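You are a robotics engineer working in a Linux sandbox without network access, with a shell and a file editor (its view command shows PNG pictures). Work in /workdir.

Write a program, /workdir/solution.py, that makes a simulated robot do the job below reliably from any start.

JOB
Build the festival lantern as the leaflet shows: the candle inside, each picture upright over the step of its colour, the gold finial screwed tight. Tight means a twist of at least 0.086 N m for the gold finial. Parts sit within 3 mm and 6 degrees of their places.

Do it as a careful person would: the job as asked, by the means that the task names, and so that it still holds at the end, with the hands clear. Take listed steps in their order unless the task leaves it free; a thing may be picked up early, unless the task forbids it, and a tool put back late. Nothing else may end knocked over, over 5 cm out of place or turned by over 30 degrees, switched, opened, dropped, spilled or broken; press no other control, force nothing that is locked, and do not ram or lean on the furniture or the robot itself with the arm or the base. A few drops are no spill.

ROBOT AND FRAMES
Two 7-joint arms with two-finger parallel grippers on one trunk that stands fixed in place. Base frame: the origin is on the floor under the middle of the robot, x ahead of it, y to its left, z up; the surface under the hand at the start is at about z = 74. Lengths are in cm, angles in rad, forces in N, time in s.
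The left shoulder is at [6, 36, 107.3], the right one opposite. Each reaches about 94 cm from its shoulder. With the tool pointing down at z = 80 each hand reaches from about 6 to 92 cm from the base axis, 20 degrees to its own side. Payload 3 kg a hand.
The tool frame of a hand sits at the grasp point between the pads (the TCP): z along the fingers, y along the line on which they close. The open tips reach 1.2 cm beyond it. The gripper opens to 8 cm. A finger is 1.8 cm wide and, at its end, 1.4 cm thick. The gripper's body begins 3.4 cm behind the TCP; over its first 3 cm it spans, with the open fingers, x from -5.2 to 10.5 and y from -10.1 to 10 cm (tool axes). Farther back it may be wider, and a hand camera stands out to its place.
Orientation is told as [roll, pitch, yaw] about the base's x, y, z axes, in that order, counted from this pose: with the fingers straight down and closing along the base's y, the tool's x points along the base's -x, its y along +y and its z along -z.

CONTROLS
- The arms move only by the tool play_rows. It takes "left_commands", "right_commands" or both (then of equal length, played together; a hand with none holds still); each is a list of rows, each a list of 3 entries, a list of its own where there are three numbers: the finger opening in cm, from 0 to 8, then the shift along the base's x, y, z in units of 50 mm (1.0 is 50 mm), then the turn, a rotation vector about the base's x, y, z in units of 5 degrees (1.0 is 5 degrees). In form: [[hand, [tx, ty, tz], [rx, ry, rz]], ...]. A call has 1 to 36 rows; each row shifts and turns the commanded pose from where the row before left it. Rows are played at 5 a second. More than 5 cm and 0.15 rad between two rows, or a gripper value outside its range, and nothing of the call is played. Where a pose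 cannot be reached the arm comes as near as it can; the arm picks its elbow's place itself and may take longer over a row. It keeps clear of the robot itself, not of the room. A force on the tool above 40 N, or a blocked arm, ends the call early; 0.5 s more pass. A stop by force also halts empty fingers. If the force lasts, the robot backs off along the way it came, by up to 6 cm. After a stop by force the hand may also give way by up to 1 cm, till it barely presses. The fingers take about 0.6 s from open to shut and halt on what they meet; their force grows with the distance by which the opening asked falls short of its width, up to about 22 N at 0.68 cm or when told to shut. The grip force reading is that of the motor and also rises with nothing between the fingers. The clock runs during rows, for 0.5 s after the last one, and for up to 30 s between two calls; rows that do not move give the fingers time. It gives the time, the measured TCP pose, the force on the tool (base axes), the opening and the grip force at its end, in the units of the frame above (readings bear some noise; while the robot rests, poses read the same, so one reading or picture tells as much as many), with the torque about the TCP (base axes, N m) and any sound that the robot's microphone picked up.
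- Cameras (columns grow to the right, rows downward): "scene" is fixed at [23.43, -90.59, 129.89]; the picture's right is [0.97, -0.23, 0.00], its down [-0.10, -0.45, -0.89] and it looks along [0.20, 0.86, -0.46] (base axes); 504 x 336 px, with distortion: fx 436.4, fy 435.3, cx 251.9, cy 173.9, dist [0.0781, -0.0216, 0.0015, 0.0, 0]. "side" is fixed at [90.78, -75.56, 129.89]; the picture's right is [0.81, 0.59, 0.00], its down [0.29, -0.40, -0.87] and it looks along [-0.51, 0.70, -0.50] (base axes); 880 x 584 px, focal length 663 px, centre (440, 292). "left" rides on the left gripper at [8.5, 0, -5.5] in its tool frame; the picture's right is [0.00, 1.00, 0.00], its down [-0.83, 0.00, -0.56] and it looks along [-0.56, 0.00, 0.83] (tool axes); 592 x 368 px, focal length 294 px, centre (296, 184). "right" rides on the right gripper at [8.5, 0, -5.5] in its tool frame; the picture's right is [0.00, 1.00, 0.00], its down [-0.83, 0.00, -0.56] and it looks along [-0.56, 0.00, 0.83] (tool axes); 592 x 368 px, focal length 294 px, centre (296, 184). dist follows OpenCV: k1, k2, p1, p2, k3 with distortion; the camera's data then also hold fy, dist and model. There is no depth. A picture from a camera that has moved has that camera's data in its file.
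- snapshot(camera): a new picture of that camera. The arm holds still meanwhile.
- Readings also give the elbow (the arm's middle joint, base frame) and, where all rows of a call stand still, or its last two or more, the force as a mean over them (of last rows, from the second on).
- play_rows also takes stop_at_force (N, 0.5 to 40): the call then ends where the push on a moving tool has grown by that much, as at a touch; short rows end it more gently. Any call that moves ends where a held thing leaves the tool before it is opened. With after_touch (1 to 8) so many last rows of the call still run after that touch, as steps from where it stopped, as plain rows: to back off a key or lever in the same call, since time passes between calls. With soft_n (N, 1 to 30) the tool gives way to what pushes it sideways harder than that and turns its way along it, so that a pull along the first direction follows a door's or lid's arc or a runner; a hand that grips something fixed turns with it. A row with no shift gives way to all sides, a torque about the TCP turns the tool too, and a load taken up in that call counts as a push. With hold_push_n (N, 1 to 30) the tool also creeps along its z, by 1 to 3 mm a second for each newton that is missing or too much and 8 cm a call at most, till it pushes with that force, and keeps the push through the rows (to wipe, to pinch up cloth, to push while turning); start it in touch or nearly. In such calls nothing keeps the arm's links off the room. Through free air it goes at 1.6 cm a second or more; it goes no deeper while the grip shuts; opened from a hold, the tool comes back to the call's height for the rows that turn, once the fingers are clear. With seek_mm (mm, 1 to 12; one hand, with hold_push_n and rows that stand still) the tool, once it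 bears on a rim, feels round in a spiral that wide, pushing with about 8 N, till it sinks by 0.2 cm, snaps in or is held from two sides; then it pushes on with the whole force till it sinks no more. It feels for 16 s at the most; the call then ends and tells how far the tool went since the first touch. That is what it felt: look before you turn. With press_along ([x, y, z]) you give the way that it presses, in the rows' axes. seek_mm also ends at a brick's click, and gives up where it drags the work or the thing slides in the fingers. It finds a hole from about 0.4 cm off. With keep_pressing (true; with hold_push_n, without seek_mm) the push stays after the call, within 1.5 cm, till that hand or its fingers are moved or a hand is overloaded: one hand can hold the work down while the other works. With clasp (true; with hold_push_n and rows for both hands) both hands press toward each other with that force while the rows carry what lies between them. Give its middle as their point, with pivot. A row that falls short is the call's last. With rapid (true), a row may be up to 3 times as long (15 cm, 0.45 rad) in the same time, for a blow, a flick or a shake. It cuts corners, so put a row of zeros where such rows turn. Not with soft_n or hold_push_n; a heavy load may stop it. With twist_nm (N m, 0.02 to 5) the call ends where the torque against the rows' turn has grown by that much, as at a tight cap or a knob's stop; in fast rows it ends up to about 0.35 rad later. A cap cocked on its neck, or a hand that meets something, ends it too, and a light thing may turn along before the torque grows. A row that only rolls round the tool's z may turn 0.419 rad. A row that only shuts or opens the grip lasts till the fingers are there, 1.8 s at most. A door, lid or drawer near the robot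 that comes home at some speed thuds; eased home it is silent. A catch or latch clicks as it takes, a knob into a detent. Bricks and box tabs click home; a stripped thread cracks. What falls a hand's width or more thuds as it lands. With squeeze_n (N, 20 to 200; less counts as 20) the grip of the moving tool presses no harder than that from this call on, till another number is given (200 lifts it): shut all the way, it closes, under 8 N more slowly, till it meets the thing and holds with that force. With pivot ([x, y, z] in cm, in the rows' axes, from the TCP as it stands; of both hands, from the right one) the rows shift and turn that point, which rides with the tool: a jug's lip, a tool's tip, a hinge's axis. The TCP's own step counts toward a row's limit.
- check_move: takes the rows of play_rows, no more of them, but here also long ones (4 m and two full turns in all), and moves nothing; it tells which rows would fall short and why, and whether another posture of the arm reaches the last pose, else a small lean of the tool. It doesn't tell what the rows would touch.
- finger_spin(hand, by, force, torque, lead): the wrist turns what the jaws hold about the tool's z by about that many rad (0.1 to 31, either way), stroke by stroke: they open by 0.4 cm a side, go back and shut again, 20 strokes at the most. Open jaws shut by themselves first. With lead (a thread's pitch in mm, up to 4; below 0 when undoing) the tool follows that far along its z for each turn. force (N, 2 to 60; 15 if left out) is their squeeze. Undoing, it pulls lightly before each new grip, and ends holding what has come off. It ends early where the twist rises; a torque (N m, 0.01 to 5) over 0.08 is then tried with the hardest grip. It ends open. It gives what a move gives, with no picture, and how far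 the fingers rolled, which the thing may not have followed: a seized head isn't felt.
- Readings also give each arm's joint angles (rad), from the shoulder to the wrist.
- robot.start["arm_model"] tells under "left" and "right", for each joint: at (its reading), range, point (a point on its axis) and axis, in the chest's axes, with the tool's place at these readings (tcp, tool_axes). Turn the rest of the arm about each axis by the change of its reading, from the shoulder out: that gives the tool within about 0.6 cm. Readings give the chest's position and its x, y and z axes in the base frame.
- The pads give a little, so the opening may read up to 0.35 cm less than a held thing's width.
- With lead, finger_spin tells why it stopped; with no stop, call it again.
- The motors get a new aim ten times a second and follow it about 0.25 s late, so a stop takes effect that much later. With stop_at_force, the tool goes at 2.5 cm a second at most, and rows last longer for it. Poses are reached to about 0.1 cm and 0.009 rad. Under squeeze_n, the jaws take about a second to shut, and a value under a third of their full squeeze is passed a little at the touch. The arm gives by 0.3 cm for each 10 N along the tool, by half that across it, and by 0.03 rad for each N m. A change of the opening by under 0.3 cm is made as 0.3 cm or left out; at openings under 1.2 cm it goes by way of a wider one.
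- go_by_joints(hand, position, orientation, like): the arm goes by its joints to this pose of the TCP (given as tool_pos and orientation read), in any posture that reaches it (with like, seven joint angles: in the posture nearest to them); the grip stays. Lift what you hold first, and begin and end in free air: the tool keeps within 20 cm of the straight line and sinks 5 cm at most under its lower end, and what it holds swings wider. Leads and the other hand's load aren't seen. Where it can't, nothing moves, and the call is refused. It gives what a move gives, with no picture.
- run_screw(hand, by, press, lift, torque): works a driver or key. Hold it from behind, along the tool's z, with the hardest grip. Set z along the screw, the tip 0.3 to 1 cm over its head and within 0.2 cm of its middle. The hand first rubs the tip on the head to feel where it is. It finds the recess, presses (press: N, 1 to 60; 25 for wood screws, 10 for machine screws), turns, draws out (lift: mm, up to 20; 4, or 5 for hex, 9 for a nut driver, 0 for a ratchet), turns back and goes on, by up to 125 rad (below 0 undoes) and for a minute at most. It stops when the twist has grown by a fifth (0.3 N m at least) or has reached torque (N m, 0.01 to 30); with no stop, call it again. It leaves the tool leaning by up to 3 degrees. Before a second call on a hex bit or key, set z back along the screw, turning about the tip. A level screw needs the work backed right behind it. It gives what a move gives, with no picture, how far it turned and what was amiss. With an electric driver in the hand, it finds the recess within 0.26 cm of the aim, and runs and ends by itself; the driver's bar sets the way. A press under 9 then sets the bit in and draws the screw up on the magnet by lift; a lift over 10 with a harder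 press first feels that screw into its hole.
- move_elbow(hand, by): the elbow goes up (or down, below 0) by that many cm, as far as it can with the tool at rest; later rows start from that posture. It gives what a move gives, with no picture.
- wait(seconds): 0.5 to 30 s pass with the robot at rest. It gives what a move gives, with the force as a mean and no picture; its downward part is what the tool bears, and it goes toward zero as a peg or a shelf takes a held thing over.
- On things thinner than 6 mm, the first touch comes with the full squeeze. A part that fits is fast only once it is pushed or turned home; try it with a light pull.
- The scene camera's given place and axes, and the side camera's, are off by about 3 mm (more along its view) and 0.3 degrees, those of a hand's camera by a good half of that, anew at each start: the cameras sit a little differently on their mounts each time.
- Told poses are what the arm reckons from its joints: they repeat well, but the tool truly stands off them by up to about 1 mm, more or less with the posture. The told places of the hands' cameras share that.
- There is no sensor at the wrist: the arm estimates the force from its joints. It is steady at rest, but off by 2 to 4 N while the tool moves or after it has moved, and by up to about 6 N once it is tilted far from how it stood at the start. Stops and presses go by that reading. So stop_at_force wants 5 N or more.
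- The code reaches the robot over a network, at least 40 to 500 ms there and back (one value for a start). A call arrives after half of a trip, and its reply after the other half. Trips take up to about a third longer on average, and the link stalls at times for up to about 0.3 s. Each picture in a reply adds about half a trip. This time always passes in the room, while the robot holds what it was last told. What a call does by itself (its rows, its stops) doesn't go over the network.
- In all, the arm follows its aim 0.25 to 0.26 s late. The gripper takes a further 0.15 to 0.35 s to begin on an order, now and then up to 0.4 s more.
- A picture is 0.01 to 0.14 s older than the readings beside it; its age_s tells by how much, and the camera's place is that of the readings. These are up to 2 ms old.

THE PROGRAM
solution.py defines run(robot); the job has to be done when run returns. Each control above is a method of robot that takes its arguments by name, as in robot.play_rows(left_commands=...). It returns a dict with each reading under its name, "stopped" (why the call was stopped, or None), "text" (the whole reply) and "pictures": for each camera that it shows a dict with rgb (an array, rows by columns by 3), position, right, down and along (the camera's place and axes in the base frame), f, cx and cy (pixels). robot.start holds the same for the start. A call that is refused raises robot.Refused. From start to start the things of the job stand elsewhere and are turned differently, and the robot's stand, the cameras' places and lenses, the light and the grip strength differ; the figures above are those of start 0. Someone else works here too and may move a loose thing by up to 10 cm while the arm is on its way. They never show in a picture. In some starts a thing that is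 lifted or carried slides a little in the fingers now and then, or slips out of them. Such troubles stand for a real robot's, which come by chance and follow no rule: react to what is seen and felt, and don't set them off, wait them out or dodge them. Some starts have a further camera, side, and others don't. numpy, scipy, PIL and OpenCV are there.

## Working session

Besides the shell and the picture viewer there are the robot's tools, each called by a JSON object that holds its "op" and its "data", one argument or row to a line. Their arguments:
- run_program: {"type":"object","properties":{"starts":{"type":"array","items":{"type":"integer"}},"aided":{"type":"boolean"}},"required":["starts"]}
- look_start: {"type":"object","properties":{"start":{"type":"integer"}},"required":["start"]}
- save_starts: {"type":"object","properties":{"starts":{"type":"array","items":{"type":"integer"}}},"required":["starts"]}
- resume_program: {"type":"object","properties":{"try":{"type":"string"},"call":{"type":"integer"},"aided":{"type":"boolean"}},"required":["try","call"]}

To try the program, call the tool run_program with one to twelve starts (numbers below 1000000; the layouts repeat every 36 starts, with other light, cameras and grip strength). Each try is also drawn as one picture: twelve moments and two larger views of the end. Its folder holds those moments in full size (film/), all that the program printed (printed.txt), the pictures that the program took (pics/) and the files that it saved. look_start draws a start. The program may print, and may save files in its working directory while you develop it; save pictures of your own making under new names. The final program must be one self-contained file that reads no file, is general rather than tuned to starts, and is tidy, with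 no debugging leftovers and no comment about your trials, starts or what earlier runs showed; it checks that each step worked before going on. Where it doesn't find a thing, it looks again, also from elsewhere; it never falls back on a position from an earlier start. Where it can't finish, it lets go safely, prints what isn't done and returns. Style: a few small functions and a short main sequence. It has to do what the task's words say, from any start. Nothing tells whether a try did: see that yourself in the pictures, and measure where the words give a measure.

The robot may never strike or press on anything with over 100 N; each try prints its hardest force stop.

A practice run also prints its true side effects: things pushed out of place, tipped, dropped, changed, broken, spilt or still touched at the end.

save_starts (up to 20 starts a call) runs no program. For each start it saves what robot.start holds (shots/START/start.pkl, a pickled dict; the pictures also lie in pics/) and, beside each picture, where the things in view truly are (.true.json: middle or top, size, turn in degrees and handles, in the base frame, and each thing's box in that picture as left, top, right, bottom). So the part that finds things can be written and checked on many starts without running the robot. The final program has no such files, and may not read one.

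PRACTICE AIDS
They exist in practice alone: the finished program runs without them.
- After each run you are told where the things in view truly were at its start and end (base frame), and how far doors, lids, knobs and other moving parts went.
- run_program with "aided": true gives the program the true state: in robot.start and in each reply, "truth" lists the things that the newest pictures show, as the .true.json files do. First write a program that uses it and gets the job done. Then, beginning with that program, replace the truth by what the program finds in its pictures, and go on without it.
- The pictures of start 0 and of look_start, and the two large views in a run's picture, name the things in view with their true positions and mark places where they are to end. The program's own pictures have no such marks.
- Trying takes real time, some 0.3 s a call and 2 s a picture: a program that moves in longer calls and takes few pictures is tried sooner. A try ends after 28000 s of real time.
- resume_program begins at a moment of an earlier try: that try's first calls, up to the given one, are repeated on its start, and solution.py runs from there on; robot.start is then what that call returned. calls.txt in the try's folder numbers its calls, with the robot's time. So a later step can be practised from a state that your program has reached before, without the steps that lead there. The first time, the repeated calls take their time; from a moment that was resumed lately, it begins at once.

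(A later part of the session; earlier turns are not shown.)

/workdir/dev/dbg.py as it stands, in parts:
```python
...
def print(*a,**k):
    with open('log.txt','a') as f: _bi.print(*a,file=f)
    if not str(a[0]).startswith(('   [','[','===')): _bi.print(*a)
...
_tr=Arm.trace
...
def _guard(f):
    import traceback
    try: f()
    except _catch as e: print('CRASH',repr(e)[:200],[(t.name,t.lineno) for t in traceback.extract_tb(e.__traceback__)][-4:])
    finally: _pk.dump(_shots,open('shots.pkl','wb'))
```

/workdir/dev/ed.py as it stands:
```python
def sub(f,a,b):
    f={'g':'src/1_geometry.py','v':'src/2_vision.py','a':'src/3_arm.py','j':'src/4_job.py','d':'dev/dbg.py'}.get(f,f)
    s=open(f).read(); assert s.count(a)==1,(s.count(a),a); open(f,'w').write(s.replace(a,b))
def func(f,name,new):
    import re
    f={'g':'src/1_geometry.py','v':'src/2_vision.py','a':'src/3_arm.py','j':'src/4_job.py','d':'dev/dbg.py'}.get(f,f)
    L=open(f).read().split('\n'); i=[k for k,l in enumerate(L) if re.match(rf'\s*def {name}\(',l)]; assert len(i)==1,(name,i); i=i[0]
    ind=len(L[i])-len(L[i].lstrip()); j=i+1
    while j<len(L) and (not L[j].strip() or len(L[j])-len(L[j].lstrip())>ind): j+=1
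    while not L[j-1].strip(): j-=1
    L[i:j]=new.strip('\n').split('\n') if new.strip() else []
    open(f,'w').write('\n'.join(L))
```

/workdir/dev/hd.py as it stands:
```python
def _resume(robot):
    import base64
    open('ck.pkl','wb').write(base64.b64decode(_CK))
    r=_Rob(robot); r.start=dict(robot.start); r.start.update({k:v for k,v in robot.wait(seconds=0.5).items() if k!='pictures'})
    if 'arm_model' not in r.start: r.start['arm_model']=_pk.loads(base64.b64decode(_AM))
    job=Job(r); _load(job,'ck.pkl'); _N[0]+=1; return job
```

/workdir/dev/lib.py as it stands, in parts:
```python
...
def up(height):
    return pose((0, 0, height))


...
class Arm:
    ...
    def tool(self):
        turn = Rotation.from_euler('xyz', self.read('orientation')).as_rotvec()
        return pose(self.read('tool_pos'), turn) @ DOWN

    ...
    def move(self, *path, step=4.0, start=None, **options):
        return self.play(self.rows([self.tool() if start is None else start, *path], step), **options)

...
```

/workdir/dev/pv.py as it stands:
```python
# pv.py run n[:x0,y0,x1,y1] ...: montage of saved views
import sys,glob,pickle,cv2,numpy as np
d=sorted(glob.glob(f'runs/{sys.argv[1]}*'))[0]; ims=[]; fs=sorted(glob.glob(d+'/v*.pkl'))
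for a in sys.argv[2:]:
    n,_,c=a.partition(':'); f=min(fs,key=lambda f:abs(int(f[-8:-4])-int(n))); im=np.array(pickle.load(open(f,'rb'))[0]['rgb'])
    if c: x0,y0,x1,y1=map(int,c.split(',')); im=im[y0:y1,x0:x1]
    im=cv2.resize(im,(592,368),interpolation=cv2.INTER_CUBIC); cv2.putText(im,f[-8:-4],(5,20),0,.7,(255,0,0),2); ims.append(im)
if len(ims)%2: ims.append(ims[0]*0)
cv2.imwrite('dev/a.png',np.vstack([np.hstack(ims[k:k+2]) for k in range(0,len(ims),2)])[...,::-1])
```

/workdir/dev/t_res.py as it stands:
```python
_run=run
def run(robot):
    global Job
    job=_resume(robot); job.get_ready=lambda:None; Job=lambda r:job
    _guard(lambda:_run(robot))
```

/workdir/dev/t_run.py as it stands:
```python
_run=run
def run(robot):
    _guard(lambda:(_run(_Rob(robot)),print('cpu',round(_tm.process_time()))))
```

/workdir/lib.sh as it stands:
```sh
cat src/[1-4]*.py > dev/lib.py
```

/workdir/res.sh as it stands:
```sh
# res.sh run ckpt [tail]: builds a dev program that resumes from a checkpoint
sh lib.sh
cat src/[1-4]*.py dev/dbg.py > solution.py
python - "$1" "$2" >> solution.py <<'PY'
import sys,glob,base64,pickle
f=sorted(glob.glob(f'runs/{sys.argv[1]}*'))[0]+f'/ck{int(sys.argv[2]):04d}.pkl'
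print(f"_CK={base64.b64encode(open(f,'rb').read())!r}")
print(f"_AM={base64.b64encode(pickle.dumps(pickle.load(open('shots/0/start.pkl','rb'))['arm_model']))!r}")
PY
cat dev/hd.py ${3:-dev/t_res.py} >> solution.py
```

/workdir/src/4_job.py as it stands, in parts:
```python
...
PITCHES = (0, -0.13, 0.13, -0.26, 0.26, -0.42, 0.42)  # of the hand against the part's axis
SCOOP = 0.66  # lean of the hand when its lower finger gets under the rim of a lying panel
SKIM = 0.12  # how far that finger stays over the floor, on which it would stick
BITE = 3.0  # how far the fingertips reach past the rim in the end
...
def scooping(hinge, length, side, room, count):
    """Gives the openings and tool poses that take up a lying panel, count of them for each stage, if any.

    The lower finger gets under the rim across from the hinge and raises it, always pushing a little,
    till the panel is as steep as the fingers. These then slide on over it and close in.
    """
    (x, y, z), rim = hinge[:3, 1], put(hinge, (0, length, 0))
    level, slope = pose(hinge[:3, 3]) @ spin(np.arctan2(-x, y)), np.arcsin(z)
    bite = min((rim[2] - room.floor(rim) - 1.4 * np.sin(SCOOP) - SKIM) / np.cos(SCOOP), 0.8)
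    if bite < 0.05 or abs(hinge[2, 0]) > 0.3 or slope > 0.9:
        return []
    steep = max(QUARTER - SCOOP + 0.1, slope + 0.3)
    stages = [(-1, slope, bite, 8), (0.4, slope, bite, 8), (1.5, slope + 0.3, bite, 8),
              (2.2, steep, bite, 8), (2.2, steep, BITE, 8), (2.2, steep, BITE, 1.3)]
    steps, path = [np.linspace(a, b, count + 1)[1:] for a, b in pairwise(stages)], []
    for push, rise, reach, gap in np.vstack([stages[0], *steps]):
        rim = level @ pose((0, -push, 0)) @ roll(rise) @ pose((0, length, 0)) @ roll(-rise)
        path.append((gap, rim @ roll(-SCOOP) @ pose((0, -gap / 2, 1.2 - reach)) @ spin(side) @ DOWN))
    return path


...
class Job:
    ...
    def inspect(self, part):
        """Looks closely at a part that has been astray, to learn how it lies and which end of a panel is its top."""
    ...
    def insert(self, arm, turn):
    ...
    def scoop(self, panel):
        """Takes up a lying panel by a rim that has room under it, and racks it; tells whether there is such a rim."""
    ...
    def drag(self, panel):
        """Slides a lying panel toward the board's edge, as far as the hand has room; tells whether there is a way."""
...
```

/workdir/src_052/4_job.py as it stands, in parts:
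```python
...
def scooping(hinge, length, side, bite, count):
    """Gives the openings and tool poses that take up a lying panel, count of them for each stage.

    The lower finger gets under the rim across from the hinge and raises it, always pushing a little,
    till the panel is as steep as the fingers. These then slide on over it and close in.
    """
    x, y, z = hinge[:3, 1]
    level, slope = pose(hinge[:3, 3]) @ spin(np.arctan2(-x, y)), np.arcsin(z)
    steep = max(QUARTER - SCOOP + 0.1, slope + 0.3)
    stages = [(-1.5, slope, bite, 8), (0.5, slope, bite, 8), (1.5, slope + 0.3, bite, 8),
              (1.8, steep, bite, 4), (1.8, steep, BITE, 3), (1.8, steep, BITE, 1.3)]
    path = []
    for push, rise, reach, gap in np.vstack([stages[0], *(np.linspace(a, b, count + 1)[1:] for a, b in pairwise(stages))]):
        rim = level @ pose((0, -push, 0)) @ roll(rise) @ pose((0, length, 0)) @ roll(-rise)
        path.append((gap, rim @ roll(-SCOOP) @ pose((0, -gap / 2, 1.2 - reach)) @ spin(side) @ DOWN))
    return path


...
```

```bash
cd /workdir; cat runs/056_start33/log.txt | grep "=== lean\|=== stage\|scooping\|CRASH\|drag \|limit\|check:" | sed 's/  */ /g' | cut -c1-130 | head -40; n=$(grep "=== stage" runs/056_start33/log.txt | head -4 | awk '{print $4}'); python dev/pv.py 056 $n
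```

```text
=== lean 0.6 0.15
[267] scooping length 8.8 slope 0.01 across [-0.196 -0.98 ] z 781.9
=== stage 9 275 [([41.2, -42.5, 75.3], 90)] [ 40.801 -44.013 78.285] [-2.6 0.2 1.5]
=== stage 11 277 [([41.2, -42.2, 75.6], 90)] [ 40.865 -43.733 78.951] [-1. -0.6 0.7]
=== stage 14 279 [([41.4, -41.6, 76.1], 90)] [ 40.995 -43.204 79.89 ] [-2.5 -0.5 1. ]
=== stage 18 281 [([41.4, -41.1, 75.3], 90)] [ 41.095 -42.412 81.637] [-1.3 0.5 1.2]
=== lean 0.72 0.05
[287] scooping length 8.8 slope -0.00 across [-0.203 -0.979] z 785.1
=== stage 9 294 [([41.5, -40.6, 75.3], 90)] [ 41.155 -42.552 78.616] [ 0.7 -3.6 2.6]
=== stage 11 296 [([41.6, -40.3, 75.7], 90)] [ 41.173 -42.3 79.359] [-2.1 0.8 1.2]
=== stage 14 298 [([41.7, -39.8, 76.1], 90)] [ 41.282 -41.748 80.257] [-1. -0.9 1. ]
=== stage 18 300 [([41.9, -39.2, 75.3], 90)] [ 41.486 -41.12 81.706] [-0.9 -0.6 0.7]
=== lean 0.85 0
[306] drag False to [ -0.278 -32.067 0.276]
=== lean 0.66 0
[310] drag False to [ -0.277 -32.044 0.27 ]
```

View /workdir/dev/a.png

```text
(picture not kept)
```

```bash
cd /workdir && python - <<'E'
import sys; sys.path.insert(0,'dev')
from ed import *
sub('j',"(1.8, steep, bite, 4), (1.8, steep, BITE, 3), (1.8, steep, BITE, 1.3)]","(2.2, steep, bite, 8), (2.2, steep, BITE, 8), (2.2, steep, BITE, 1.3)]")
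sub('j',"SCOOP = 0.6 ","SCOOP = 0.66 ")
sub('j',"SKIM = 0.15 ","SKIM = 0.12 ")
E
cat > dev/t_s.py <<'E'
# scoop trials at several leans: lifts the panel, lays it back, and goes again
def run(robot):
    job=_resume(robot); p=job.parts[5]; S={}; gu=job.get_under
    def gu2(arm,panel,path): S.update(path=path,pose=panel.pose); gu(arm,panel,path)
    def back(arm):
        arm.move(up(-1.7)@arm.tool(),step=.4); arm.load=None
        _tr(arm,arm.tool(),[(g,up(.3)@t) for g,t in S['path'][::-2]]); arm.move(up(5)@arm.tool(),step=1); p.pose=S['pose']; print(f'=== lean {SCOOP*100} OK')
    job.rack=back; job.get_under=gu2
    def go():
        global SCOOP
        for SCOOP in (.66,.6,.7,.66,.6,.7):
            job.tried.clear()
            try:
                for _ in range(4):
                    job.inspect(p)
                    if job.scoop(p) or not job.drag(p): break
            except Setback as e: print(f'=== lean {SCOOP*100} FAIL {e}')
            if p.pose is None: p.pose=S['pose']
    _guard(go)
E
sh res.sh 052_start33 262 dev/t_s.py
```

```text
(no output)
```

{"op": "resume_program", "data": {
  "try": "052_start33",
  "call": 262,
  "aided": true
}}

```text
start 33: the program ran to its end; ended at 842 s after 139 calls; force stops 0; side effects: la bear on the floor; picture: runs/057_start33/film.png
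truly, at the start (base frame, cm): lantern plinth middle [48.6, -7.3, 76.4], turned -91.0 degrees; battery candle middle [29.3, -6.8, 77.8], turned 78.0 degrees; lantern post middle [34.1, 25.4, 81.4], turned -91.0 degrees; lantern post middle [34.0, 19.4, 81.4], turned -91.0 degrees; lantern post middle [33.9, 13.4, 81.4], turned -91.0 degrees; lantern post middle [33.8, 7.4, 81.4], turned -91.0 degrees; yellow picture panel middle [32.4, -23.1, 80.4], turned -1.0 degrees; blue picture panel middle [32.3, -28.7, 80.4], turned -1.0 degrees; orange picture panel middle [32.2, -34.2, 80.4], turned -1.0 degrees; purple picture panel middle [32.1, -39.8, 80.4], turned -1.0 degrees; top frame middle [49.5, 9.4, 79.3], turned -97.0 degrees; large roof middle [52.3, -37.2, 76.7], turned 24.0 degrees; small roof middle [42.3, 30.8, 76.4], turned 9.0 degrees; gold finial middle [23.7, -30.0, 76.2], turned -50.0 degrees; lantern leaflet middle [72.4, 13.3, 87.3], turned -92.0 degrees; green craft board middle [42.6, -7.2, 75.3], turned -91.0 degrees
truly, at the end (base frame, cm): lantern plinth middle [48.6, -7.3, 76.4], turned -91.0 degrees; battery candle middle [48.7, -7.3, 79.3], turned 32.0 degrees; lantern post middle [43.7, -2.3, 82.8], turned 179.0 degrees; lantern post middle [53.7, -2.4, 82.8], turned -91.0 degrees; lantern post middle [43.6, -12.2, 82.8], turned -91.0 degrees; lantern post middle [53.6, -12.4, 82.8], turned -91.0 degrees; yellow picture panel middle [32.4, -23.1, 80.4], turned -1.0 degrees; blue picture panel middle [32.3, -28.6, 80.4], turned -1.0 degrees; purple picture panel middle [54.9, -28.7, 75.3], turned 79.0 degrees; top frame middle [49.5, 9.4, 79.3], turned -97.0 degrees; large roof middle [32.7, -4.9, 76.7], turned 0.0 degrees; small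 roof middle [42.3, 30.9, 76.4], turned 8.0 degrees; gold finial middle [23.7, -30.0, 76.2], turned -48.0 degrees; green craft board middle [42.7, -7.2, 75.3], turned -91.0 degrees; yellow t-shirt middle [61.6, -56.1, 75.2], its own corners (two of the hem, then the upper outer ends) [[49.1, -49.0, 74.2], [50.4, -48.7, 75.2], [59.2, -57.2, 75.6], [59.7, -58.8, 74.5]], the middle of its top edge [51.9, -63.3, 74.9], 25% lying open
```

```bash
cd /workdir; cat runs/057_start33/log.txt | grep "=== lean\|CRASH\|drag \|limit\|check:" | sed 's/  */ /g' | cut -c1-110 | head -30
```

```text
=== lean 66.0 OK
[292] drag True to [ 14.839 -25.563 0.15 ]
[304] drag True to [ 14.834 -27.589 0.15 ]
=== lean 60.0 FAIL the fingers missed the purple panel
=== lean 70.0 FAIL the fingers missed the purple panel
[343] drag True to [ 14.826 -23.633 0.15 ]
=== lean 66.0 FAIL the fingers missed the purple panel
[365] drag True to [ 14.83 -23.606 0.15 ]
=== lean 60.0 FAIL the fingers missed the purple panel
[387] drag True to [ 14.83 -21.61 0.15]
=== lean 70.0 FAIL the fingers missed the purple panel
```

```bash
cd /workdir && ls && wc -l src/*.py && cat mk.sh res.sh && ls runs | tail -20
```

```text
dev
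lib.sh
log.txt
log1.txt
log2.txt
mk.sh
pics
res.sh
runs
shots
solution.py
src
src_030
src_033
src_041
src_042
src_043
src_046
src_048
src_051
src_052
start0
  324 src/1_geometry.py
  333 src/2_vision.py
  213 src/3_arm.py
  882 src/4_job.py
 1752 total
cat src/[1-4]*.py dev/dbg.py ${1:-dev/t_run.py} > solution.py
sh lib.sh
# res.sh run ckpt [tail]: builds a dev program that resumes from a checkpoint
sh lib.sh
cat src/[1-4]*.py dev/dbg.py > solution.py
python - "$1" "$2" >> solution.py <<'PY'
import sys,glob,base64,pickle
f=sorted(glob.glob(f'runs/{sys.argv[1]}*'))[0]+f'/ck{int(sys.argv[2]):04d}.pkl'
print(f"_CK={base64.b64encode(open(f,'rb').read())!r}")
print(f"_AM={base64.b64encode(pickle.dumps(pickle.load(open('shots/0/start.pkl','rb'))['arm_model']))!r}")
PY
cat dev/hd.py ${3:-dev/t_res.py} >> solution.py
048_start4
048_start8
049_start2
049_start4
049_start8
050_start2
050_start8
051_start2
052_start13
052_start2
052_start33
052_start4
052_start8
053_start2
054_start13
055_start33
056_start33
057_start33
sima
simb
```

```bash
cd /workdir && cat src/1*.py src/2*.py
```

```text
"""Builds the festival lantern with two arms, guided by the cameras on the hands.

Lengths are in cm and angles in rad. A pose is a 4 x 4 matrix; a part's own
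frame has its origin under its middle and z up.
"""
from collections import Counter
from contextlib import suppress
from copy import copy
from dataclasses import dataclass
from functools import cache
from itertools import cycle, pairwise, product, takewhile

import cv2
import numpy as np
from numpy.lib.stride_tricks import sliding_window_view
from numpy.linalg import inv, norm
from scipy.optimize import least_squares
from scipy.spatial import ConvexHull
from scipy.spatial.transform import Rotation

TABLE, BOARD, RACK = 74.0, 75.2, 76.7  # heights of their tops
QUARTER = np.pi / 2
ROUND = 12  # so many turns are tried for a round part


class Setback(Exception):
    """A step did not work out; the job may look again and retry."""


# ---------------------------------------------------------------- geometry

def pose(shift=(0, 0, 0), turn=(0, 0, 0)):
    result = np.eye(4)
    result[:3, :3] = Rotation.from_rotvec(np.array(turn, float)).as_matrix()
    result[:3, 3] = shift
    return result


def spin(angle):
    return pose(turn=(0, 0, angle))


def pitch(angle):
    return pose(turn=(0, angle, 0))


def roll(angle):
    return pose(turn=(angle, 0, 0))


def up(height):
    return pose((0, 0, height))


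def put(frame, points):
    return np.asarray(points) @ frame[:3, :3].T + frame[:3, 3]


def turn_of(frame):
    return Rotation.from_matrix(frame[:3, :3]).as_rotvec()


def tilt_of(frame):
    return np.arccos(np.clip(frame[2, 2], -1, 1))


def lean_and_yaw(frame):
    """Splits a rotation into a turn about the vertical and a lean after it."""
    hinge = np.cross((0, 0, 1), frame[:3, 2])
    lean = hinge / (norm(hinge) + 1e-12) * tilt_of(frame)
    level = pose(turn=-lean) @ frame
    return lean, np.arctan2(level[1, 0], level[0, 0])


def levelled(frame, height):
    return pose((*frame[:2, 3], height)) @ spin(lean_and_yaw(frame)[1])


def wrap(angle, period=2 * np.pi):
    return (angle + period / 2) % period - period / 2


def box(colour, xs, ys, zs):
    return [(colour, np.array(list(product(xs, ys, zs)), float))]


def lathe(colour, *profile, sides=24):
    angles = (np.arange(sides) + 0.5) * 2 * np.pi / sides
    return [(colour, np.array([(r * np.cos(a), r * np.sin(a), z)
                               for r, z in profile for a in angles]))]


def pyramid(colour, *profile):
    return lathe(colour, *[(half * np.sqrt(2), z) for half, z in profile], sides=4)


def moved(frame, solids):
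    return [(colour, put(frame, corners)) for colour, corners in solids]


def around(solids, count=4):
    return sum((moved(spin(k * 2 * np.pi / count), solids) for k in range(count)), [])


def tube(colour, inner, outer, zs):
    return around(box(colour, (inner, outer), (-outer, outer), zs))


def edges_of(hull):
    """Gives the ends of each edge of a convex solid and the normals of the faces that meet there."""
    for i, neighbours in enumerate(hull.neighbors):
        for j in neighbours[neighbours > i]:
            a, b = hull.equations[[i, j], :3]
            if a @ b < 0.9999:
                yield *hull.points[np.intersect1d(hull.simplices[i], hull.simplices[j])], a, b


class Shape:
    """Coloured convex solids with points along the edges of the sharp ones."""

    def __init__(self, sharp, rounded=(), fewest=1):
        self.sharp, self.rounded = sharp, rounded
        self.solids = solids = [*sharp, *rounded]
        hulls = [ConvexHull(corners) for _, corners in solids]
        self.colours = np.array([colour for colour, _ in solids])
        self.planes = [np.unique(hull.equations.round(6), axis=0) for hull in hulls]
        self.corners = np.vstack([corners for _, corners in solids])
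        self.low, self.high = self.corners.min(0), self.corners.max(0)
        self.middle = (self.low + self.high) / 2
        samples = [(*sample, hull.points.mean(0), [k] * 3)
                   for k, hull in enumerate(hulls[:len(sharp)]) for sample in self.along_edges(hull, fewest)]
        samples = np.array(samples)
        samples = samples[self.on_surface(samples)].transpose(1, 0, 2)
        self.points, self.tangents, self.face_a, self.face_b, self.centres, owners = samples
        self.hues = self.colours[owners[:, 0].astype(int)]
        wire = np.vstack([np.linspace(p, q, 2 + int(norm(q - p) / 0.7)) for hull in hulls for p, q, _, _ in edges_of(hull)])
        wire = wire[np.argsort(-wire[:, 2])]
        self.wire = wire[np.unique((wire / 0.5).round(), axis=0, return_index=True)[1]]

    @staticmethod
    def along_edges(hull, fewest):
        for p, q, a, b in edges_of(hull):
            count = max(fewest, round(5 * np.sqrt(norm(q - p))))
            for k in range(count):
                yield p + (q - p) * (k + 0.5) / count, (q - p) / norm(q - p), a, b

    def on_surface(self, samples):
        """Tells which edge points are not on a seam between solids of one colour."""
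        points, _, a, b, _, owners = samples.transpose(1, 0, 2)
        owners = owners[:, 0].astype(int)
        free = np.ones(len(points), bool)
        for k, planes in enumerate(self.planes):
            kin = (self.colours[owners] == self.colours[k]) & (owners != k)
            for way in (a + b, a - b, b - a):
                free &= ~kin | (((points + 0.01 * way) @ planes[:, :3].T + planes[:, 3]).max(1) > 0)
        return free

    def hides(self, eye, points, hues=None):
        """Tells which points lie behind the shape, or behind solids of their own hue."""
        rays = eye - points
        lengths = norm(rays, axis=1)
        off_line = norm(np.cross(rays, eye - self.middle), axis=1) / lengths
        near = off_line < norm(self.high - self.middle)
        hidden = np.zeros(len(points), bool)
        for colour, planes in zip(self.colours, self.planes):
            k = np.flatnonzero(near if hues is None else near & (hues == colour))
            if len(k):
                rate = rays[k] @ planes[:, :3].T + 1e-12
                crossing = -(points[k] @ planes[:, :3].T + planes[:, 3] + 0.005) / rate
                enter = np.where(rate < 0, crossing, 0).max(1).clip(0)
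                leave = np.where(rate > 0, crossing, 1).min(1).clip(None, 1)
                hidden[k] |= (leave - enter) * lengths[k] > 0.01
        return hidden

    def edges_facing(self, eye, creases):
        """Gives the points on the solids' outlines, and on their creases if asked."""
        rays = (eye - self.points) / norm(eye - self.points, axis=1, keepdims=True)
        a, b = (rays * self.face_a).sum(1), (rays * self.face_b).sum(1)
        sharp = (self.face_a * self.face_b).sum(1) < 0.85
        return np.flatnonzero((a * b < 0) | ((np.minimum(a, b) > 0.1) & sharp & creases))


# ---------------------------------------------------------------- the kit

SIDES = ('yellow', 'blue', 'orange', 'purple')  # the steps, anticlockwise from the plinth's -y
FLOOR, SILL, POST_LENGTH, EAVES, THICKNESS = 1.4, 2.4, 12.4, 14.3, 0.3
SLOTS = [pose((-10, -16 - 5.6 * k, 0)) for k in range(4)]  # of the panel rack, on the board
SOCKETS = [pose((-9, 14.5 + 6 * k, 0)) for k in range(4)]


def board_shape():
    slot, socket = around(box('green', (-3, 3), (0.25, 0.7), (0, 1.4)), 2), tube('green', 1.1, 1.4, (0, 1.1))
    racks = [moved(place, slot) for place in SLOTS] + [moved(place, socket) for place in SOCKETS]
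    return Shape(sum(racks, box('green', (-17, 17), (-37, 37), (TABLE - BOARD, 0))))


def plinth_shape():
    sockets = around(moved(pose((5, 5, 0)), tube('brown', 1.065, 1.4, (FLOOR, SILL))))
    ring = around(box('gold', (2.055, 2.3), (-0.3, 0.3), (FLOOR, 1.9)), 24)
    steps = [moved(spin(k * QUARTER), box(colour, (-3.6, 3.6), (-5.6, -4.4), (FLOOR, SILL))
                   + box(colour, (-3, 3), (-7.1, -5.6), (FLOOR, 1.9)))
             for k, colour in enumerate(SIDES)]
    return Shape(sum(steps, sockets + ring), pyramid('brown', (7.5, 0), (7.5, FLOOR)))


def post_shape():
    return Shape(pyramid('red', (0.5, 0), (0.5, POST_LENGTH))
                 + around(box('red', (0.225, 0.89), (0.225, 0.89), (0, POST_LENGTH))))


def panel_shape(colour):
    profile = ((4.15, 0), (4.4, 0.5), (4.4, 10.5))
    corners = [(side * x, face * THICKNESS / 2, z) for side, face, (x, z) in product((-1, 1), (-1, 1), profile)]
    shape = Shape([(colour, np.array(corners))], fewest=10)
    shape.wire = np.vstack([shape.wire, np.mgrid[-3.3:3.3:7j, :1, 1.2:9.3:8j].reshape(3, -1).T])
    return shape


def frame_shape():
    return Shape(around(box('red', (3.5, 6.5), (3.5, 6.5), (0, 0.75)))
                 + pyramid('red', (6.48, 0.8), (6.48, 1.28)) + pyramid('red', (1.08, 1.28), (1.08, 6.98))
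                 + lathe('gold', (0.3, 6.98), (0.3, 8.1), sides=12),
                 around(box('gold', (6, 6.45), (-3.5, 3.5), (0, 0.75))))


def roof_shape(half, height):
    slopes = around([('blue', np.array([(x, side * x, z) for side in (-1, 1) for x, z in
                                        ((half - 0.6, 0.1), (1.75, 0.1), (1.75, height - 1.1))]))])
    return Shape(tube('blue', 1.15, half, (0, 0.35)) + tube('blue', 1.15, 1.8, (0.35, height)), slopes)


def candle_shape():
    return Shape(lathe('cream', (1.8, 0), (1.9, 0.1), (1.9, 3.4), (1.7, 3.6))
                 + lathe('gold', (0.25, 3.6), (0.45, 4.2), (0.12, 5.35), sides=12))


def finial_shape():
    return Shape(lathe('gold', (1.7, 0), (1.7, 0.3)) + lathe('gold', (1.25, 0.3), (1.25, 1.3), (0.68, 1.75))
                 + lathe('gold', (0.66, 1.75), (0.87, 2.2), (0.72, 2.65), (0.15, 3.2)))


@dataclass(eq=False)
class Part:
    """A piece of the kit."""
    name: str
    shape: Shape
    turns: int = 1  # in how many turns about its axis it looks the same
    seat: np.ndarray = None  # its pose in the finished lantern, in the plinth's frame
    step: int = 0  # in the leaflet
    grip: float = 0  # the height at which the TCP holds it
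    depth: float = 0  # how far it goes down from the first contact to its seat
    slide: float = 0  # the last bit of the way, which it slides by itself
    thread: float = 0  # the last bit of the way, which it is screwed down
    tilts: tuple = ()  # at which it may come to rest besides upright
    waists: tuple = ()  # the heights at which it may be taken when it lies
    racked: bool = False
    snug: bool = False  # it has to be pressed home
    covers: bool = False  # in the fingers it hides its seat from the camera
    rests_on: tuple = ()
    pose: np.ndarray = None
    home: np.ndarray = None  # where it was first taken
    seated: bool = False

    def hides(self, eye, points, hues=None):
        back = inv(self.pose)
        return self.shape.hides(put(back, eye), put(back, points), hues)

    def corners(self):
        return put(self.pose, self.shape.corners)

    def middle(self):
        return put(self.pose, self.shape.middle)

    @property
    def thin(self):
        return self.name.endswith('panel')

    @property
    def ends(self):
        """Gives the turns that may put the part's ends one for the other without changing its looks much."""
        return [np.eye(4), up(self.shape.high[2]) @ pitch(np.pi)][:1 + self.racked]

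    def lies(self):
        return tilt_of(self.pose) > 0.8 and not self.covers

    def span(self, grasp):
        """Gives how far the fingers have to be open to get round the part."""
        x, y, z = put(inv(grasp), self.shape.wire).T
        return max(2 * abs(y[(abs(x) < 1.3) & (z < 1.2)]).max(initial=0), THICKNESS)

    def resting(self, stance, floor):
        """Gives the pose in which the part, turned as stance, rests on a floor with its middle over the origin."""
        stance = stance @ pose(-self.shape.middle)
        return up(floor - put(stance, self.shape.corners)[:, 2].min()) @ stance


@cache
def joined(*parts):
    """Gives the shape that these parts make when they are in their seats."""
    return Shape(sum((moved(part.seat, part.shape.sharp) for part in parts), []),
                 sum((moved(part.seat, part.shape.rounded) for part in parts), []))


def make_kit():
    """Gives the board, the plinth and the other parts in the leaflet's order."""
    board = Part('board', board_shape())
    plinth = Part('plinth', plinth_shape(), seat=np.eye(4))
    candle = Part('candle', candle_shape(), ROUND, up(FLOOR), step=2, grip=2.8, depth=0.55, snug=True,
                  tilts=(0.45, QUARTER), waists=(1.9,))
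    posts = [Part('post', post_shape(), 4, spin(k * QUARTER) @ pose((5, -5, FLOOR)), step=3, grip=11.5, depth=1.0,
                  tilts=(0.45, 0.9, 1.33, QUARTER), waists=(8.9, 10.8), racked=True) for k in range(4)]
    panels = [Part(f'{colour} panel', panel_shape(colour), 2, spin(k * QUARTER) @ pose((0, -5, SILL)),
                   step=5 - k // 2, grip=8.6, depth=11.4, tilts=(0.08, 0.28, 0.55, 1.0, 1.45), racked=True,
                   rests_on=(posts[k - 1], posts[k])) for k, colour in enumerate(SIDES)]
    frame = Part('top frame', frame_shape(), 4, up(FLOOR + POST_LENGTH - 0.8), step=6, grip=6.0, depth=0.8,
                 tilts=(0.15, 0.5, 0.9), covers=True, rests_on=posts)
    large = Part('large roof', roof_shape(7.8, 3.0), 4, up(EAVES), step=7, grip=3.1, depth=6.9, slide=0.45,
                 tilts=(0.15, 0.5, 0.9), covers=True, rests_on=[frame])
    small = Part('small roof', roof_shape(4.6, 2.8), 4, up(EAVES + 3), step=8, grip=2.8, depth=3.9,
                 tilts=(0.2, 0.5, 0.9), covers=True, rests_on=[frame])
    finial = Part('finial', finial_shape(), ROUND, up(EAVES + 5.8), step=9, grip=1.7, depth=1.1, thread=0.5,
                  tilts=(0.45, 1.94), waists=(0.15,), rests_on=[frame])
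    yellow, blue, orange, purple = panels
    return board, plinth, [candle, *posts, purple, orange, blue, yellow, frame, large, small, finial]


# ---------------------------------------------------------------- seeing

DOWN = np.diag([-1.0, 1.0, -1.0, 1.0])  # the tool with its fingers straight down
MOUNT = np.array([[0, -0.8271, -0.5621, 8.5], [1, 0, 0, 0], [0, -0.5621, 0.8271, -5.5], [0, 0, 0, 1]])
COLOURS = {  # hue and its spread in degrees, range of saturation, least brightness
    'red': (3, 17, 0.37, 1, 0.08), 'orange': (28, 10, 0.45, 1, 0.2), 'gold': (45, 15, 0.42, 1, 0.12),
    'yellow': (56, 12, 0.4, 1, 0.2), 'blue': (217, 20, 0.3, 1, 0.1), 'purple': (272, 24, 0.25, 1, 0.12),
    'cream': (65, 42, 0.085, 0.4, 0.3), 'green': (152, 22, 0.25, 1, 0.1)}
CELL = 0.5  # of the grid on which parts are looked for
BOARD_TINT = np.array([0.62, 1, 0.82])


def colour_masks(image):
    hue, saturation, value = cv2.split(cv2.cvtColor(cv2.GaussianBlur(image, (0, 0), 0.7) / 255, cv2.COLOR_RGB2HSV))
    return {name: np.float32((abs(wrap(hue - mean, 360)) < spread) & (saturation > pale)
                             & (saturation <= rich) & (value > dark))
            for name, (mean, spread, pale, rich, dark) in COLOURS.items()}


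def without_cast(image):
    """Balances the colours on the green board, where enough of it shows."""
< truncated lines 348-383 >
...view with the colours of these parts rubbed out."""
        view = copy(self)
        view.masks = {hue: mask.copy() for hue, mask in self.masks.items()}
        for part in parts:
            for hue in set(part.shape.colours) & set(COLOURS):
                solids = [put(part.pose, corners) for colour, corners in part.shape.solids if colour == hue]
                for mask in {'gold': ('gold', 'yellow'), 'yellow': ('gold', 'yellow')}.get(hue, [hue]):
                    view.blank(view.masks[mask], solids, 5)
        return view

    def patches_of(self, part, others):
        """Gives the view with a panel's picture painted over in its colour, and blind where other parts show."""
        view = copy(self)
        view.masks = {hue: self.masks[hue].copy() for hue in set(part.shape.hues) & set(COLOURS)}
        for mask in view.masks.values() if part.thin else ():
            for outline in cv2.findContours(np.uint8(mask), cv2.RETR_EXTERNAL, cv2.CHAIN_APPROX_SIMPLE)[0]:
                cv2.fillConvexPoly(mask, cv2.convexHull(outline), 1)
        free = self.clear.copy()
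        self.blank(free, [put(other.pose, corners) for other in others for _, corners in other.shape.solids])
        view.clear = self.clear * np.max([free, *view.masks.values()], axis=0)
        return view

    def project(self, points):
        return self.pixels_of(put(inv(self.camera), points))

    def pixels_of(self, local):
        return local[..., :2] / np.maximum(local[..., 2:], 0.5) * self.focal + self.centre

    def far_points(self, pixels):
        return put(self.camera, np.insert((pixels - self.centre) / self.focal, 2, 1, axis=-1) * 100)


def sample(image, pixels):
    return cv2.remap(image, np.float32(pixels), None, cv2.INTER_LINEAR, borderMode=cv2.BORDER_REPLICATE)


def visible_edges(view, part, scene, creases):
    """Gives a part's edge points that show in a view, their pixels and their outward normals."""
    shape, eye = part.shape, view.camera[:3, 3]
    index = shape.edges_facing(put(inv(part.pose), eye), creases)
    points = put(part.pose, shape.points[index])
    pixels = view.project(points)
    along = view.project(points + 0.01 * shape.tangents[index] @ part.pose[:3, :3].T) - pixels
    normals = along[:, ::-1] * (1, -1) / (norm(along, axis=1, keepdims=True) + 1e-12)
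    outward = pixels - view.project(put(part.pose, shape.centres[index]))
    normals *= np.sign((normals * outward).sum(1, keepdims=True))
    shows = sample(view.clear, pixels[None])[0] > 0.99
    if part.racked and tilt_of(part.pose) < 0.3:
        shows &= points[:, 2] > RACK
    for thing in {part, *scene}:
        shows[shows] = ~thing.hides(eye, points[shows])
        if not creases:
            beside = view.far_points(pixels[shows] + 2.5 * normals[shows])
            shows[shows] = ~thing.hides(eye, beside, shape.hues[index[shows]])
    if not creases:
        shows &= np.isin(shape.hues[index], list(COLOURS))
    return index[shows], pixels[shows], normals[shows]


def nearest_edges(view, part, scene, stage):
    """Looks across each edge for where the part's colour ends, or else for a step in the picture.

    Gives the edge points, their normals, and the places found along these (NaN for none),
    both scaled so that a miss of 1 is the stage's whole reach.
    """
    by_colour, width, reach = stage
    reach = max(reach, min(30, width * view.focal / norm(part.middle() - view.camera[:3, 3])))
    index, pixels, normals = visible_edges(view, part, scene, not by_colour)
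    if not len(index):
        return np.zeros((0, 3)), normals, np.zeros(0)
    steps = np.arange(-reach - 1.5, reach + 1.6, 0.5)
    lines = pixels[:, None] + steps[:, None] * normals[:, None]
    if by_colour:
        hues = part.shape.hues[index]
        profile = sum(sample(view.masks[hue], lines) * (hues == hue)[:, None] for hue in set(hues))
        slope, least = profile[:, :-3] - profile[:, 3:], 0.5
    else:
        along = normals[:, None, ::-1] * (1, -1)
        profile = sum(sample(view.image, lines + k * along) for k in (-1.2, 0, 1.2)) / 3
        slope, least = norm(profile[:, 3:] - profile[:, :-3], axis=2), 8
    before, at, after = slope[:, :-2], slope[:, 1:-1], slope[:, 2:]
    peaks = (at >= before) & (at > after) & (at > least) & (at > 0.25 * at.max(1, keepdims=True))
    peaks &= sample(view.clear, lines)[:, 2:-3] > 0.99
    offsets = steps[1:-4] + 0.75 + 0.25 * (before - after) / np.minimum(before - 2 * at + after, -1e-6)
    offsets = np.where(peaks, offsets, np.inf)
    best = offsets[np.arange(len(index)), abs(offsets).argmin(1)]
    places = np.where(np.isfinite(best), best + (pixels * normals).sum(1), np.nan)
    return part.shape.points[index], normals / reach, places / reach


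def misses(views, edges, frame, swell=0):
    """Gives how far each edge point is off if its part stands at frame and shows swell pixels too wide."""
    return np.concatenate([(view.project(put(frame, points)) * normals).sum(1) + swell * norm(normals, axis=1) - places
                           for view, (points, normals, places) in zip(views, edges)])


def settle(errors_of, change):
    """Finds the change, in units of its spread, that best removes the errors, outliers aside."""
    def residuals(change):
        errors = 4 * errors_of(change)
        errors = errors[np.isfinite(errors)]
        return np.r_[np.sign(errors) * np.sqrt(np.log1p(errors ** 2) * min(1, 100 / (len(errors) + 1))), change]

    return least_squares(residuals, change, method='lm', ftol=1e-4).x


OUTLINE = ((True, 0.9, 8), (True, 0.5, 5), (True, 0.25, 3.5))  # by colour, reach in cm, least reach in pixels
CREASES = ((False, 0.9, 8), (False, 0.4, 5))
DETAIL = ((False, 0, 4), (False, 0, 2.5), (False, 0, 1.5))


def fit(part, views, scene, spread, stages=OUTLINE + DETAIL, expected=None, pivot=None):
    """Moves a part onto its edges in the views.

    spread tells how far it may be from its expected pose, along its axes and turned about the pivot.
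    """
    expected = part.pose if expected is None else expected
    about = expected @ (pose(part.shape.middle) if pivot is None else pivot)
    local, change = inv(about) @ expected, np.zeros(7)

    def placed(change):
        return about @ pose(*(change[:6] * spread).reshape(2, 3)) @ local

    for stage in stages:
        edges = [nearest_edges(view, part, scene, stage) for view in views]
        change = settle(lambda change: misses(views, edges, placed(change), 0.3 * change[6]), change)
        part.pose = placed(change)


def outline_match(part, views, scene, stage=(True, 0.16, 3)):
    """Gives the share of the part's outline that shows where it should, and how long that outline is."""
    edges = [nearest_edges(view, part, scene, stage) for view in views]
    errors = misses(views, edges, part.pose)
    return (abs(errors) < 0.75).sum() / (len(errors) + 5), len(errors)


def find_correction(view, gap):
    """Works out from the outer edges of the dark finger pads how the camera truly sits on its hand."""
    grey = np.log(cv2.GaussianBlur(view.image.mean(2), (0, 0), 0.7) + 5)
    edge = np.vstack([np.linspace((0.84, 0.935, -0.39), (0.84, 0.935, 0.73), 12),
                      np.linspace((0.63, 0.825, -0.56), (-0.69, 0.825, -0.56), 12)]) + (0, gap / 2, 0)
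    points = put(inv(MOUNT), np.vstack([edge, edge * (1, -1, 1)]))
    outward, best = np.sign(points[:, :1]) * (1.2, 0), np.zeros(3)
    for step in (0.045, 0.006):
        shifts = best + step * np.mgrid[-15:16, -15:16, -15:16].reshape(3, -1).T
        pixels = view.pixels_of(points - shifts[:, None])
        best = shifts[(sample(grey, pixels + outward) - sample(grey, pixels - outward)).sum(1).argmax()]
    return pose(best)


def probes(part, count=40):
    """Gives points just inside a part and points beside it, their hues, and +1 or -1 for which."""
    random, shape = np.random.default_rng(0), part.shape
    index = random.choice(np.flatnonzero(np.isin(shape.hues, list(COLOURS))), count)
    inside = shape.points[index] + np.clip(0.5 * (shape.centres - shape.points)[index], -0.4, 0.4)
    angles, axes = np.arange(count) * 2 * np.pi / count, [0, 2 if part.thin else 1]
    ways = np.c_[np.cos(angles), np.sin(angles)]
    ways /= abs(ways).max(1, keepdims=True)
    beside, half = inside.copy(), (shape.high - shape.middle)[axes]
    beside[:, axes] = shape.middle[axes] + ways * (half + 0.9)
    if part.thin:
        inside[:, axes] = shape.middle[axes] + ways * (half - np.resize((0.5, 1.5), (count, 1)))
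    return np.vstack([inside, beside]), np.tile(shape.hues[index], 2), np.repeat([1, -1], count)


def colours_at(views, points, hues):
    """Gives for each point how many views show it at all, and how many show it in each of the hues."""
    counts = 0
    for view in views:
        pixels = view.project(points).reshape(len(points), -1, 2)
        counts = counts + np.array([sample(mask * view.clear, pixels) for mask in (1, *map(view.masks.get, hues))])
    return counts.reshape(-1, *points.shape[:-1])


def colour_match(part, views):
    """Tells how well the part's colours show at its pose, and not beside it."""
    points, hues, signs = probes(part)
    hues, index = np.unique(hues, return_inverse=True)
    counts = colours_at(views, put(part.pose, points), hues)
    return np.choose(index, counts[1:]) @ signs / (1 + len(points) / 4 + counts[0].sum() / 2)


def likely_poses(part, views, stances, low, high, count):
    """Gives the few distinct poses, shifted from a stance by between low and high, at which the part's colours show best."""
    points, hues, signs = probes(part)
    hues, index = np.unique(hues, return_inverse=True)
    cells = np.int32([put(stance, points) / CELL + 0.5 for stance in stances] + np.array(1000)) - 1000
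    first, size = cells.min((0, 1)), np.int32(np.subtract(high, low) / CELL) + 1
    grid = np.moveaxis(np.indices(size + cells.max((0, 1)) - first), 0, -1)
    counts = colours_at(views, (grid + first) * CELL + low, hues)
    stride = 2 if len(stances) > 100 else 1
    shares = sliding_window_view(counts[1:] / (counts[0] + 0.5), size, (1, 2, 3))[..., ::stride, ::stride, ::stride]
    ranked = []
    for stance, probed in zip(stances, cells - first):
        scores = np.tensordot(np.float32(signs), shares[(index, *probed.T)], 1)
        scores -= np.maximum(np.arange(scores.shape[2]) * stride * CELL + TABLE - BOARD, 0)
        for k in np.argpartition(-scores.ravel(), 30)[:30]:
            ranked.append((scores.flat[k], low + np.multiply(np.unravel_index(k, scores.shape), stride * CELL), stance))
    poses = []
    for _, shift, stance in sorted(ranked, key=lambda entry: -entry[0])[:1000]:
        frame = pose(shift) @ stance
        if len(poses) < count and all(norm((frame - other)[:3]) > 1.2 for other in poses):
            poses.append(frame)
    return poses


def stances_of(part, upset):
    """Gives the ways in which a part stands on the board, or if it is upset, stands, leans or lies on the table."""
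    count = 1 if part.turns == ROUND else 24 // part.turns
    stances = [spin(k * np.pi / 12) for k in range(count)]
    if upset:
        yaws = np.arange(0, 6.2, np.pi / (6 if part.turns == ROUND else 12))
        skews = np.arange(6 if part.thin else 1) * np.pi / 6
        stances += [spin(yaw) @ roll(tilt) @ pitch(skew) for yaw, tilt, skew in product(yaws, part.tilts, skews)]
    return [part.resting(stance, TABLE if upset else BOARD) for stance in stances]


def spread_of(slack, upset):
    """Gives how far a loose part may be off a guess that is good to about slack."""
    return np.array([slack, slack, 0.7, 0.2, 0.2, 0.2] if upset else [slack, slack, 0.07, 0.004, 0.004, 0.2])


def search(part, views, scene, near=None, hints=()):
    """Finds a part near a point, or anywhere on the table, and gives how well it matches (0 to 2)."""
    low, high = ((16, -52), (88, 54)) if near is None else (near[:2] - 11, near[:2] + 11)
    others = [other for other in scene if other is not part]
    rest = [view.without(others) for view in views]
    patches = [view.patches_of(part, others) for view in rest]
    results, known = [], [] if part.pose is None else [part.pose]
    upward = sum(frame[:3, 2] for frame in known) + np.array([0, 0, 0.3])
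    for upset in (False, True):
        guesses = likely_poses(part, patches, stances_of(part, upset), (*low, 0), (*high, 4 * upset), 3 + 5 * upset)
        for part.pose in [*known, *hints, *guesses]:
            fit(part, rest, scene, spread_of(1, upset), OUTLINE + OUTLINE[-1:])
            doubt = 0.05 * upset + 0.08 * np.clip(part.corners()[:, 2].min() - BOARD, 0, 3)
            results.append((outline_match(part, rest, scene)[0] + colour_match(part, patches) - doubt, part.pose, upset))
        score, part.pose, upset = max(results, key=lambda result: result[0])
        if score > 1.25 and near is None and part.turns != ROUND:
            break
    part.pose = max((part.pose @ end for end in part.ends), key=lambda frame: frame[:3, 2] @ upward)
    fit(part, views, scene, spread_of(0.2, upset), DETAIL)
    return score


def bulges(panel, view, scene, by_colour):
    """Gives how far a panel's outline sticks out at each corner that should be cut, against the side above it."""
    points, normals, _ = edges = nearest_edges(view, panel, scene, (by_colour, 0.3, 3))
    pixel = norm(panel.middle() - view.camera[:3, 3]) / view.focal
    out = -misses([view], [edges], panel.pose) / norm(normals, axis=1) * pixel
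    for side in (-1, 1):
        here = (points[:, 0] * side > 4) & np.isfinite(out)
        cut, flank = out[here & (abs(points[:, 2] - 0.2) < 0.15)], out[here & (abs(points[:, 2] - 1.5) < 1)]
        if len(cut) > 3 and len(flank) > 1:
            yield np.median(cut) - np.median(flank)


def find_top(panel, views, scene):
    """Turns a panel's frame round if its cut corners, which mark its foot, show at the other end."""
    uncut, before = [], panel.pose
    for panel.pose in (before @ end for end in panel.ends):
        uncut.append(sum(np.clip(bulge - 0.06, -0.08, 0.08) for view, by_colour in product(views, (True, False))
                         for bulge in bulges(panel, view, scene, by_colour)))
    panel.pose = before @ panel.ends[int(uncut[0] > uncut[1] + 0.03)]


def find_board(board, views):
    """Lays the board over the green that the views show, and gives the share of its outline that matches."""
    grid = np.dstack(np.meshgrid(np.arange(10, 100, 0.5), np.arange(-60, 65, 0.5), BOARD))
    green = sum(sample((view.masks['green'] - 0.4) * view.clear, view.project(grid)) for view in views)
    cover = cv2.blur(green.clip(-0.4, 0.4), tuple(np.int32(4 * board.shape.high[:2])))
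    board.pose = pose(grid.reshape(-1, 3)[cover.argmax()])
    for stages in (OUTLINE[:1] * 3, OUTLINE):
        fit(board, views, [], spread_of(1, False), stages)
    board.pose = levelled(board.pose, BOARD)
    return outline_match(board, views, [], (True, 0.4, 4))[0]
```

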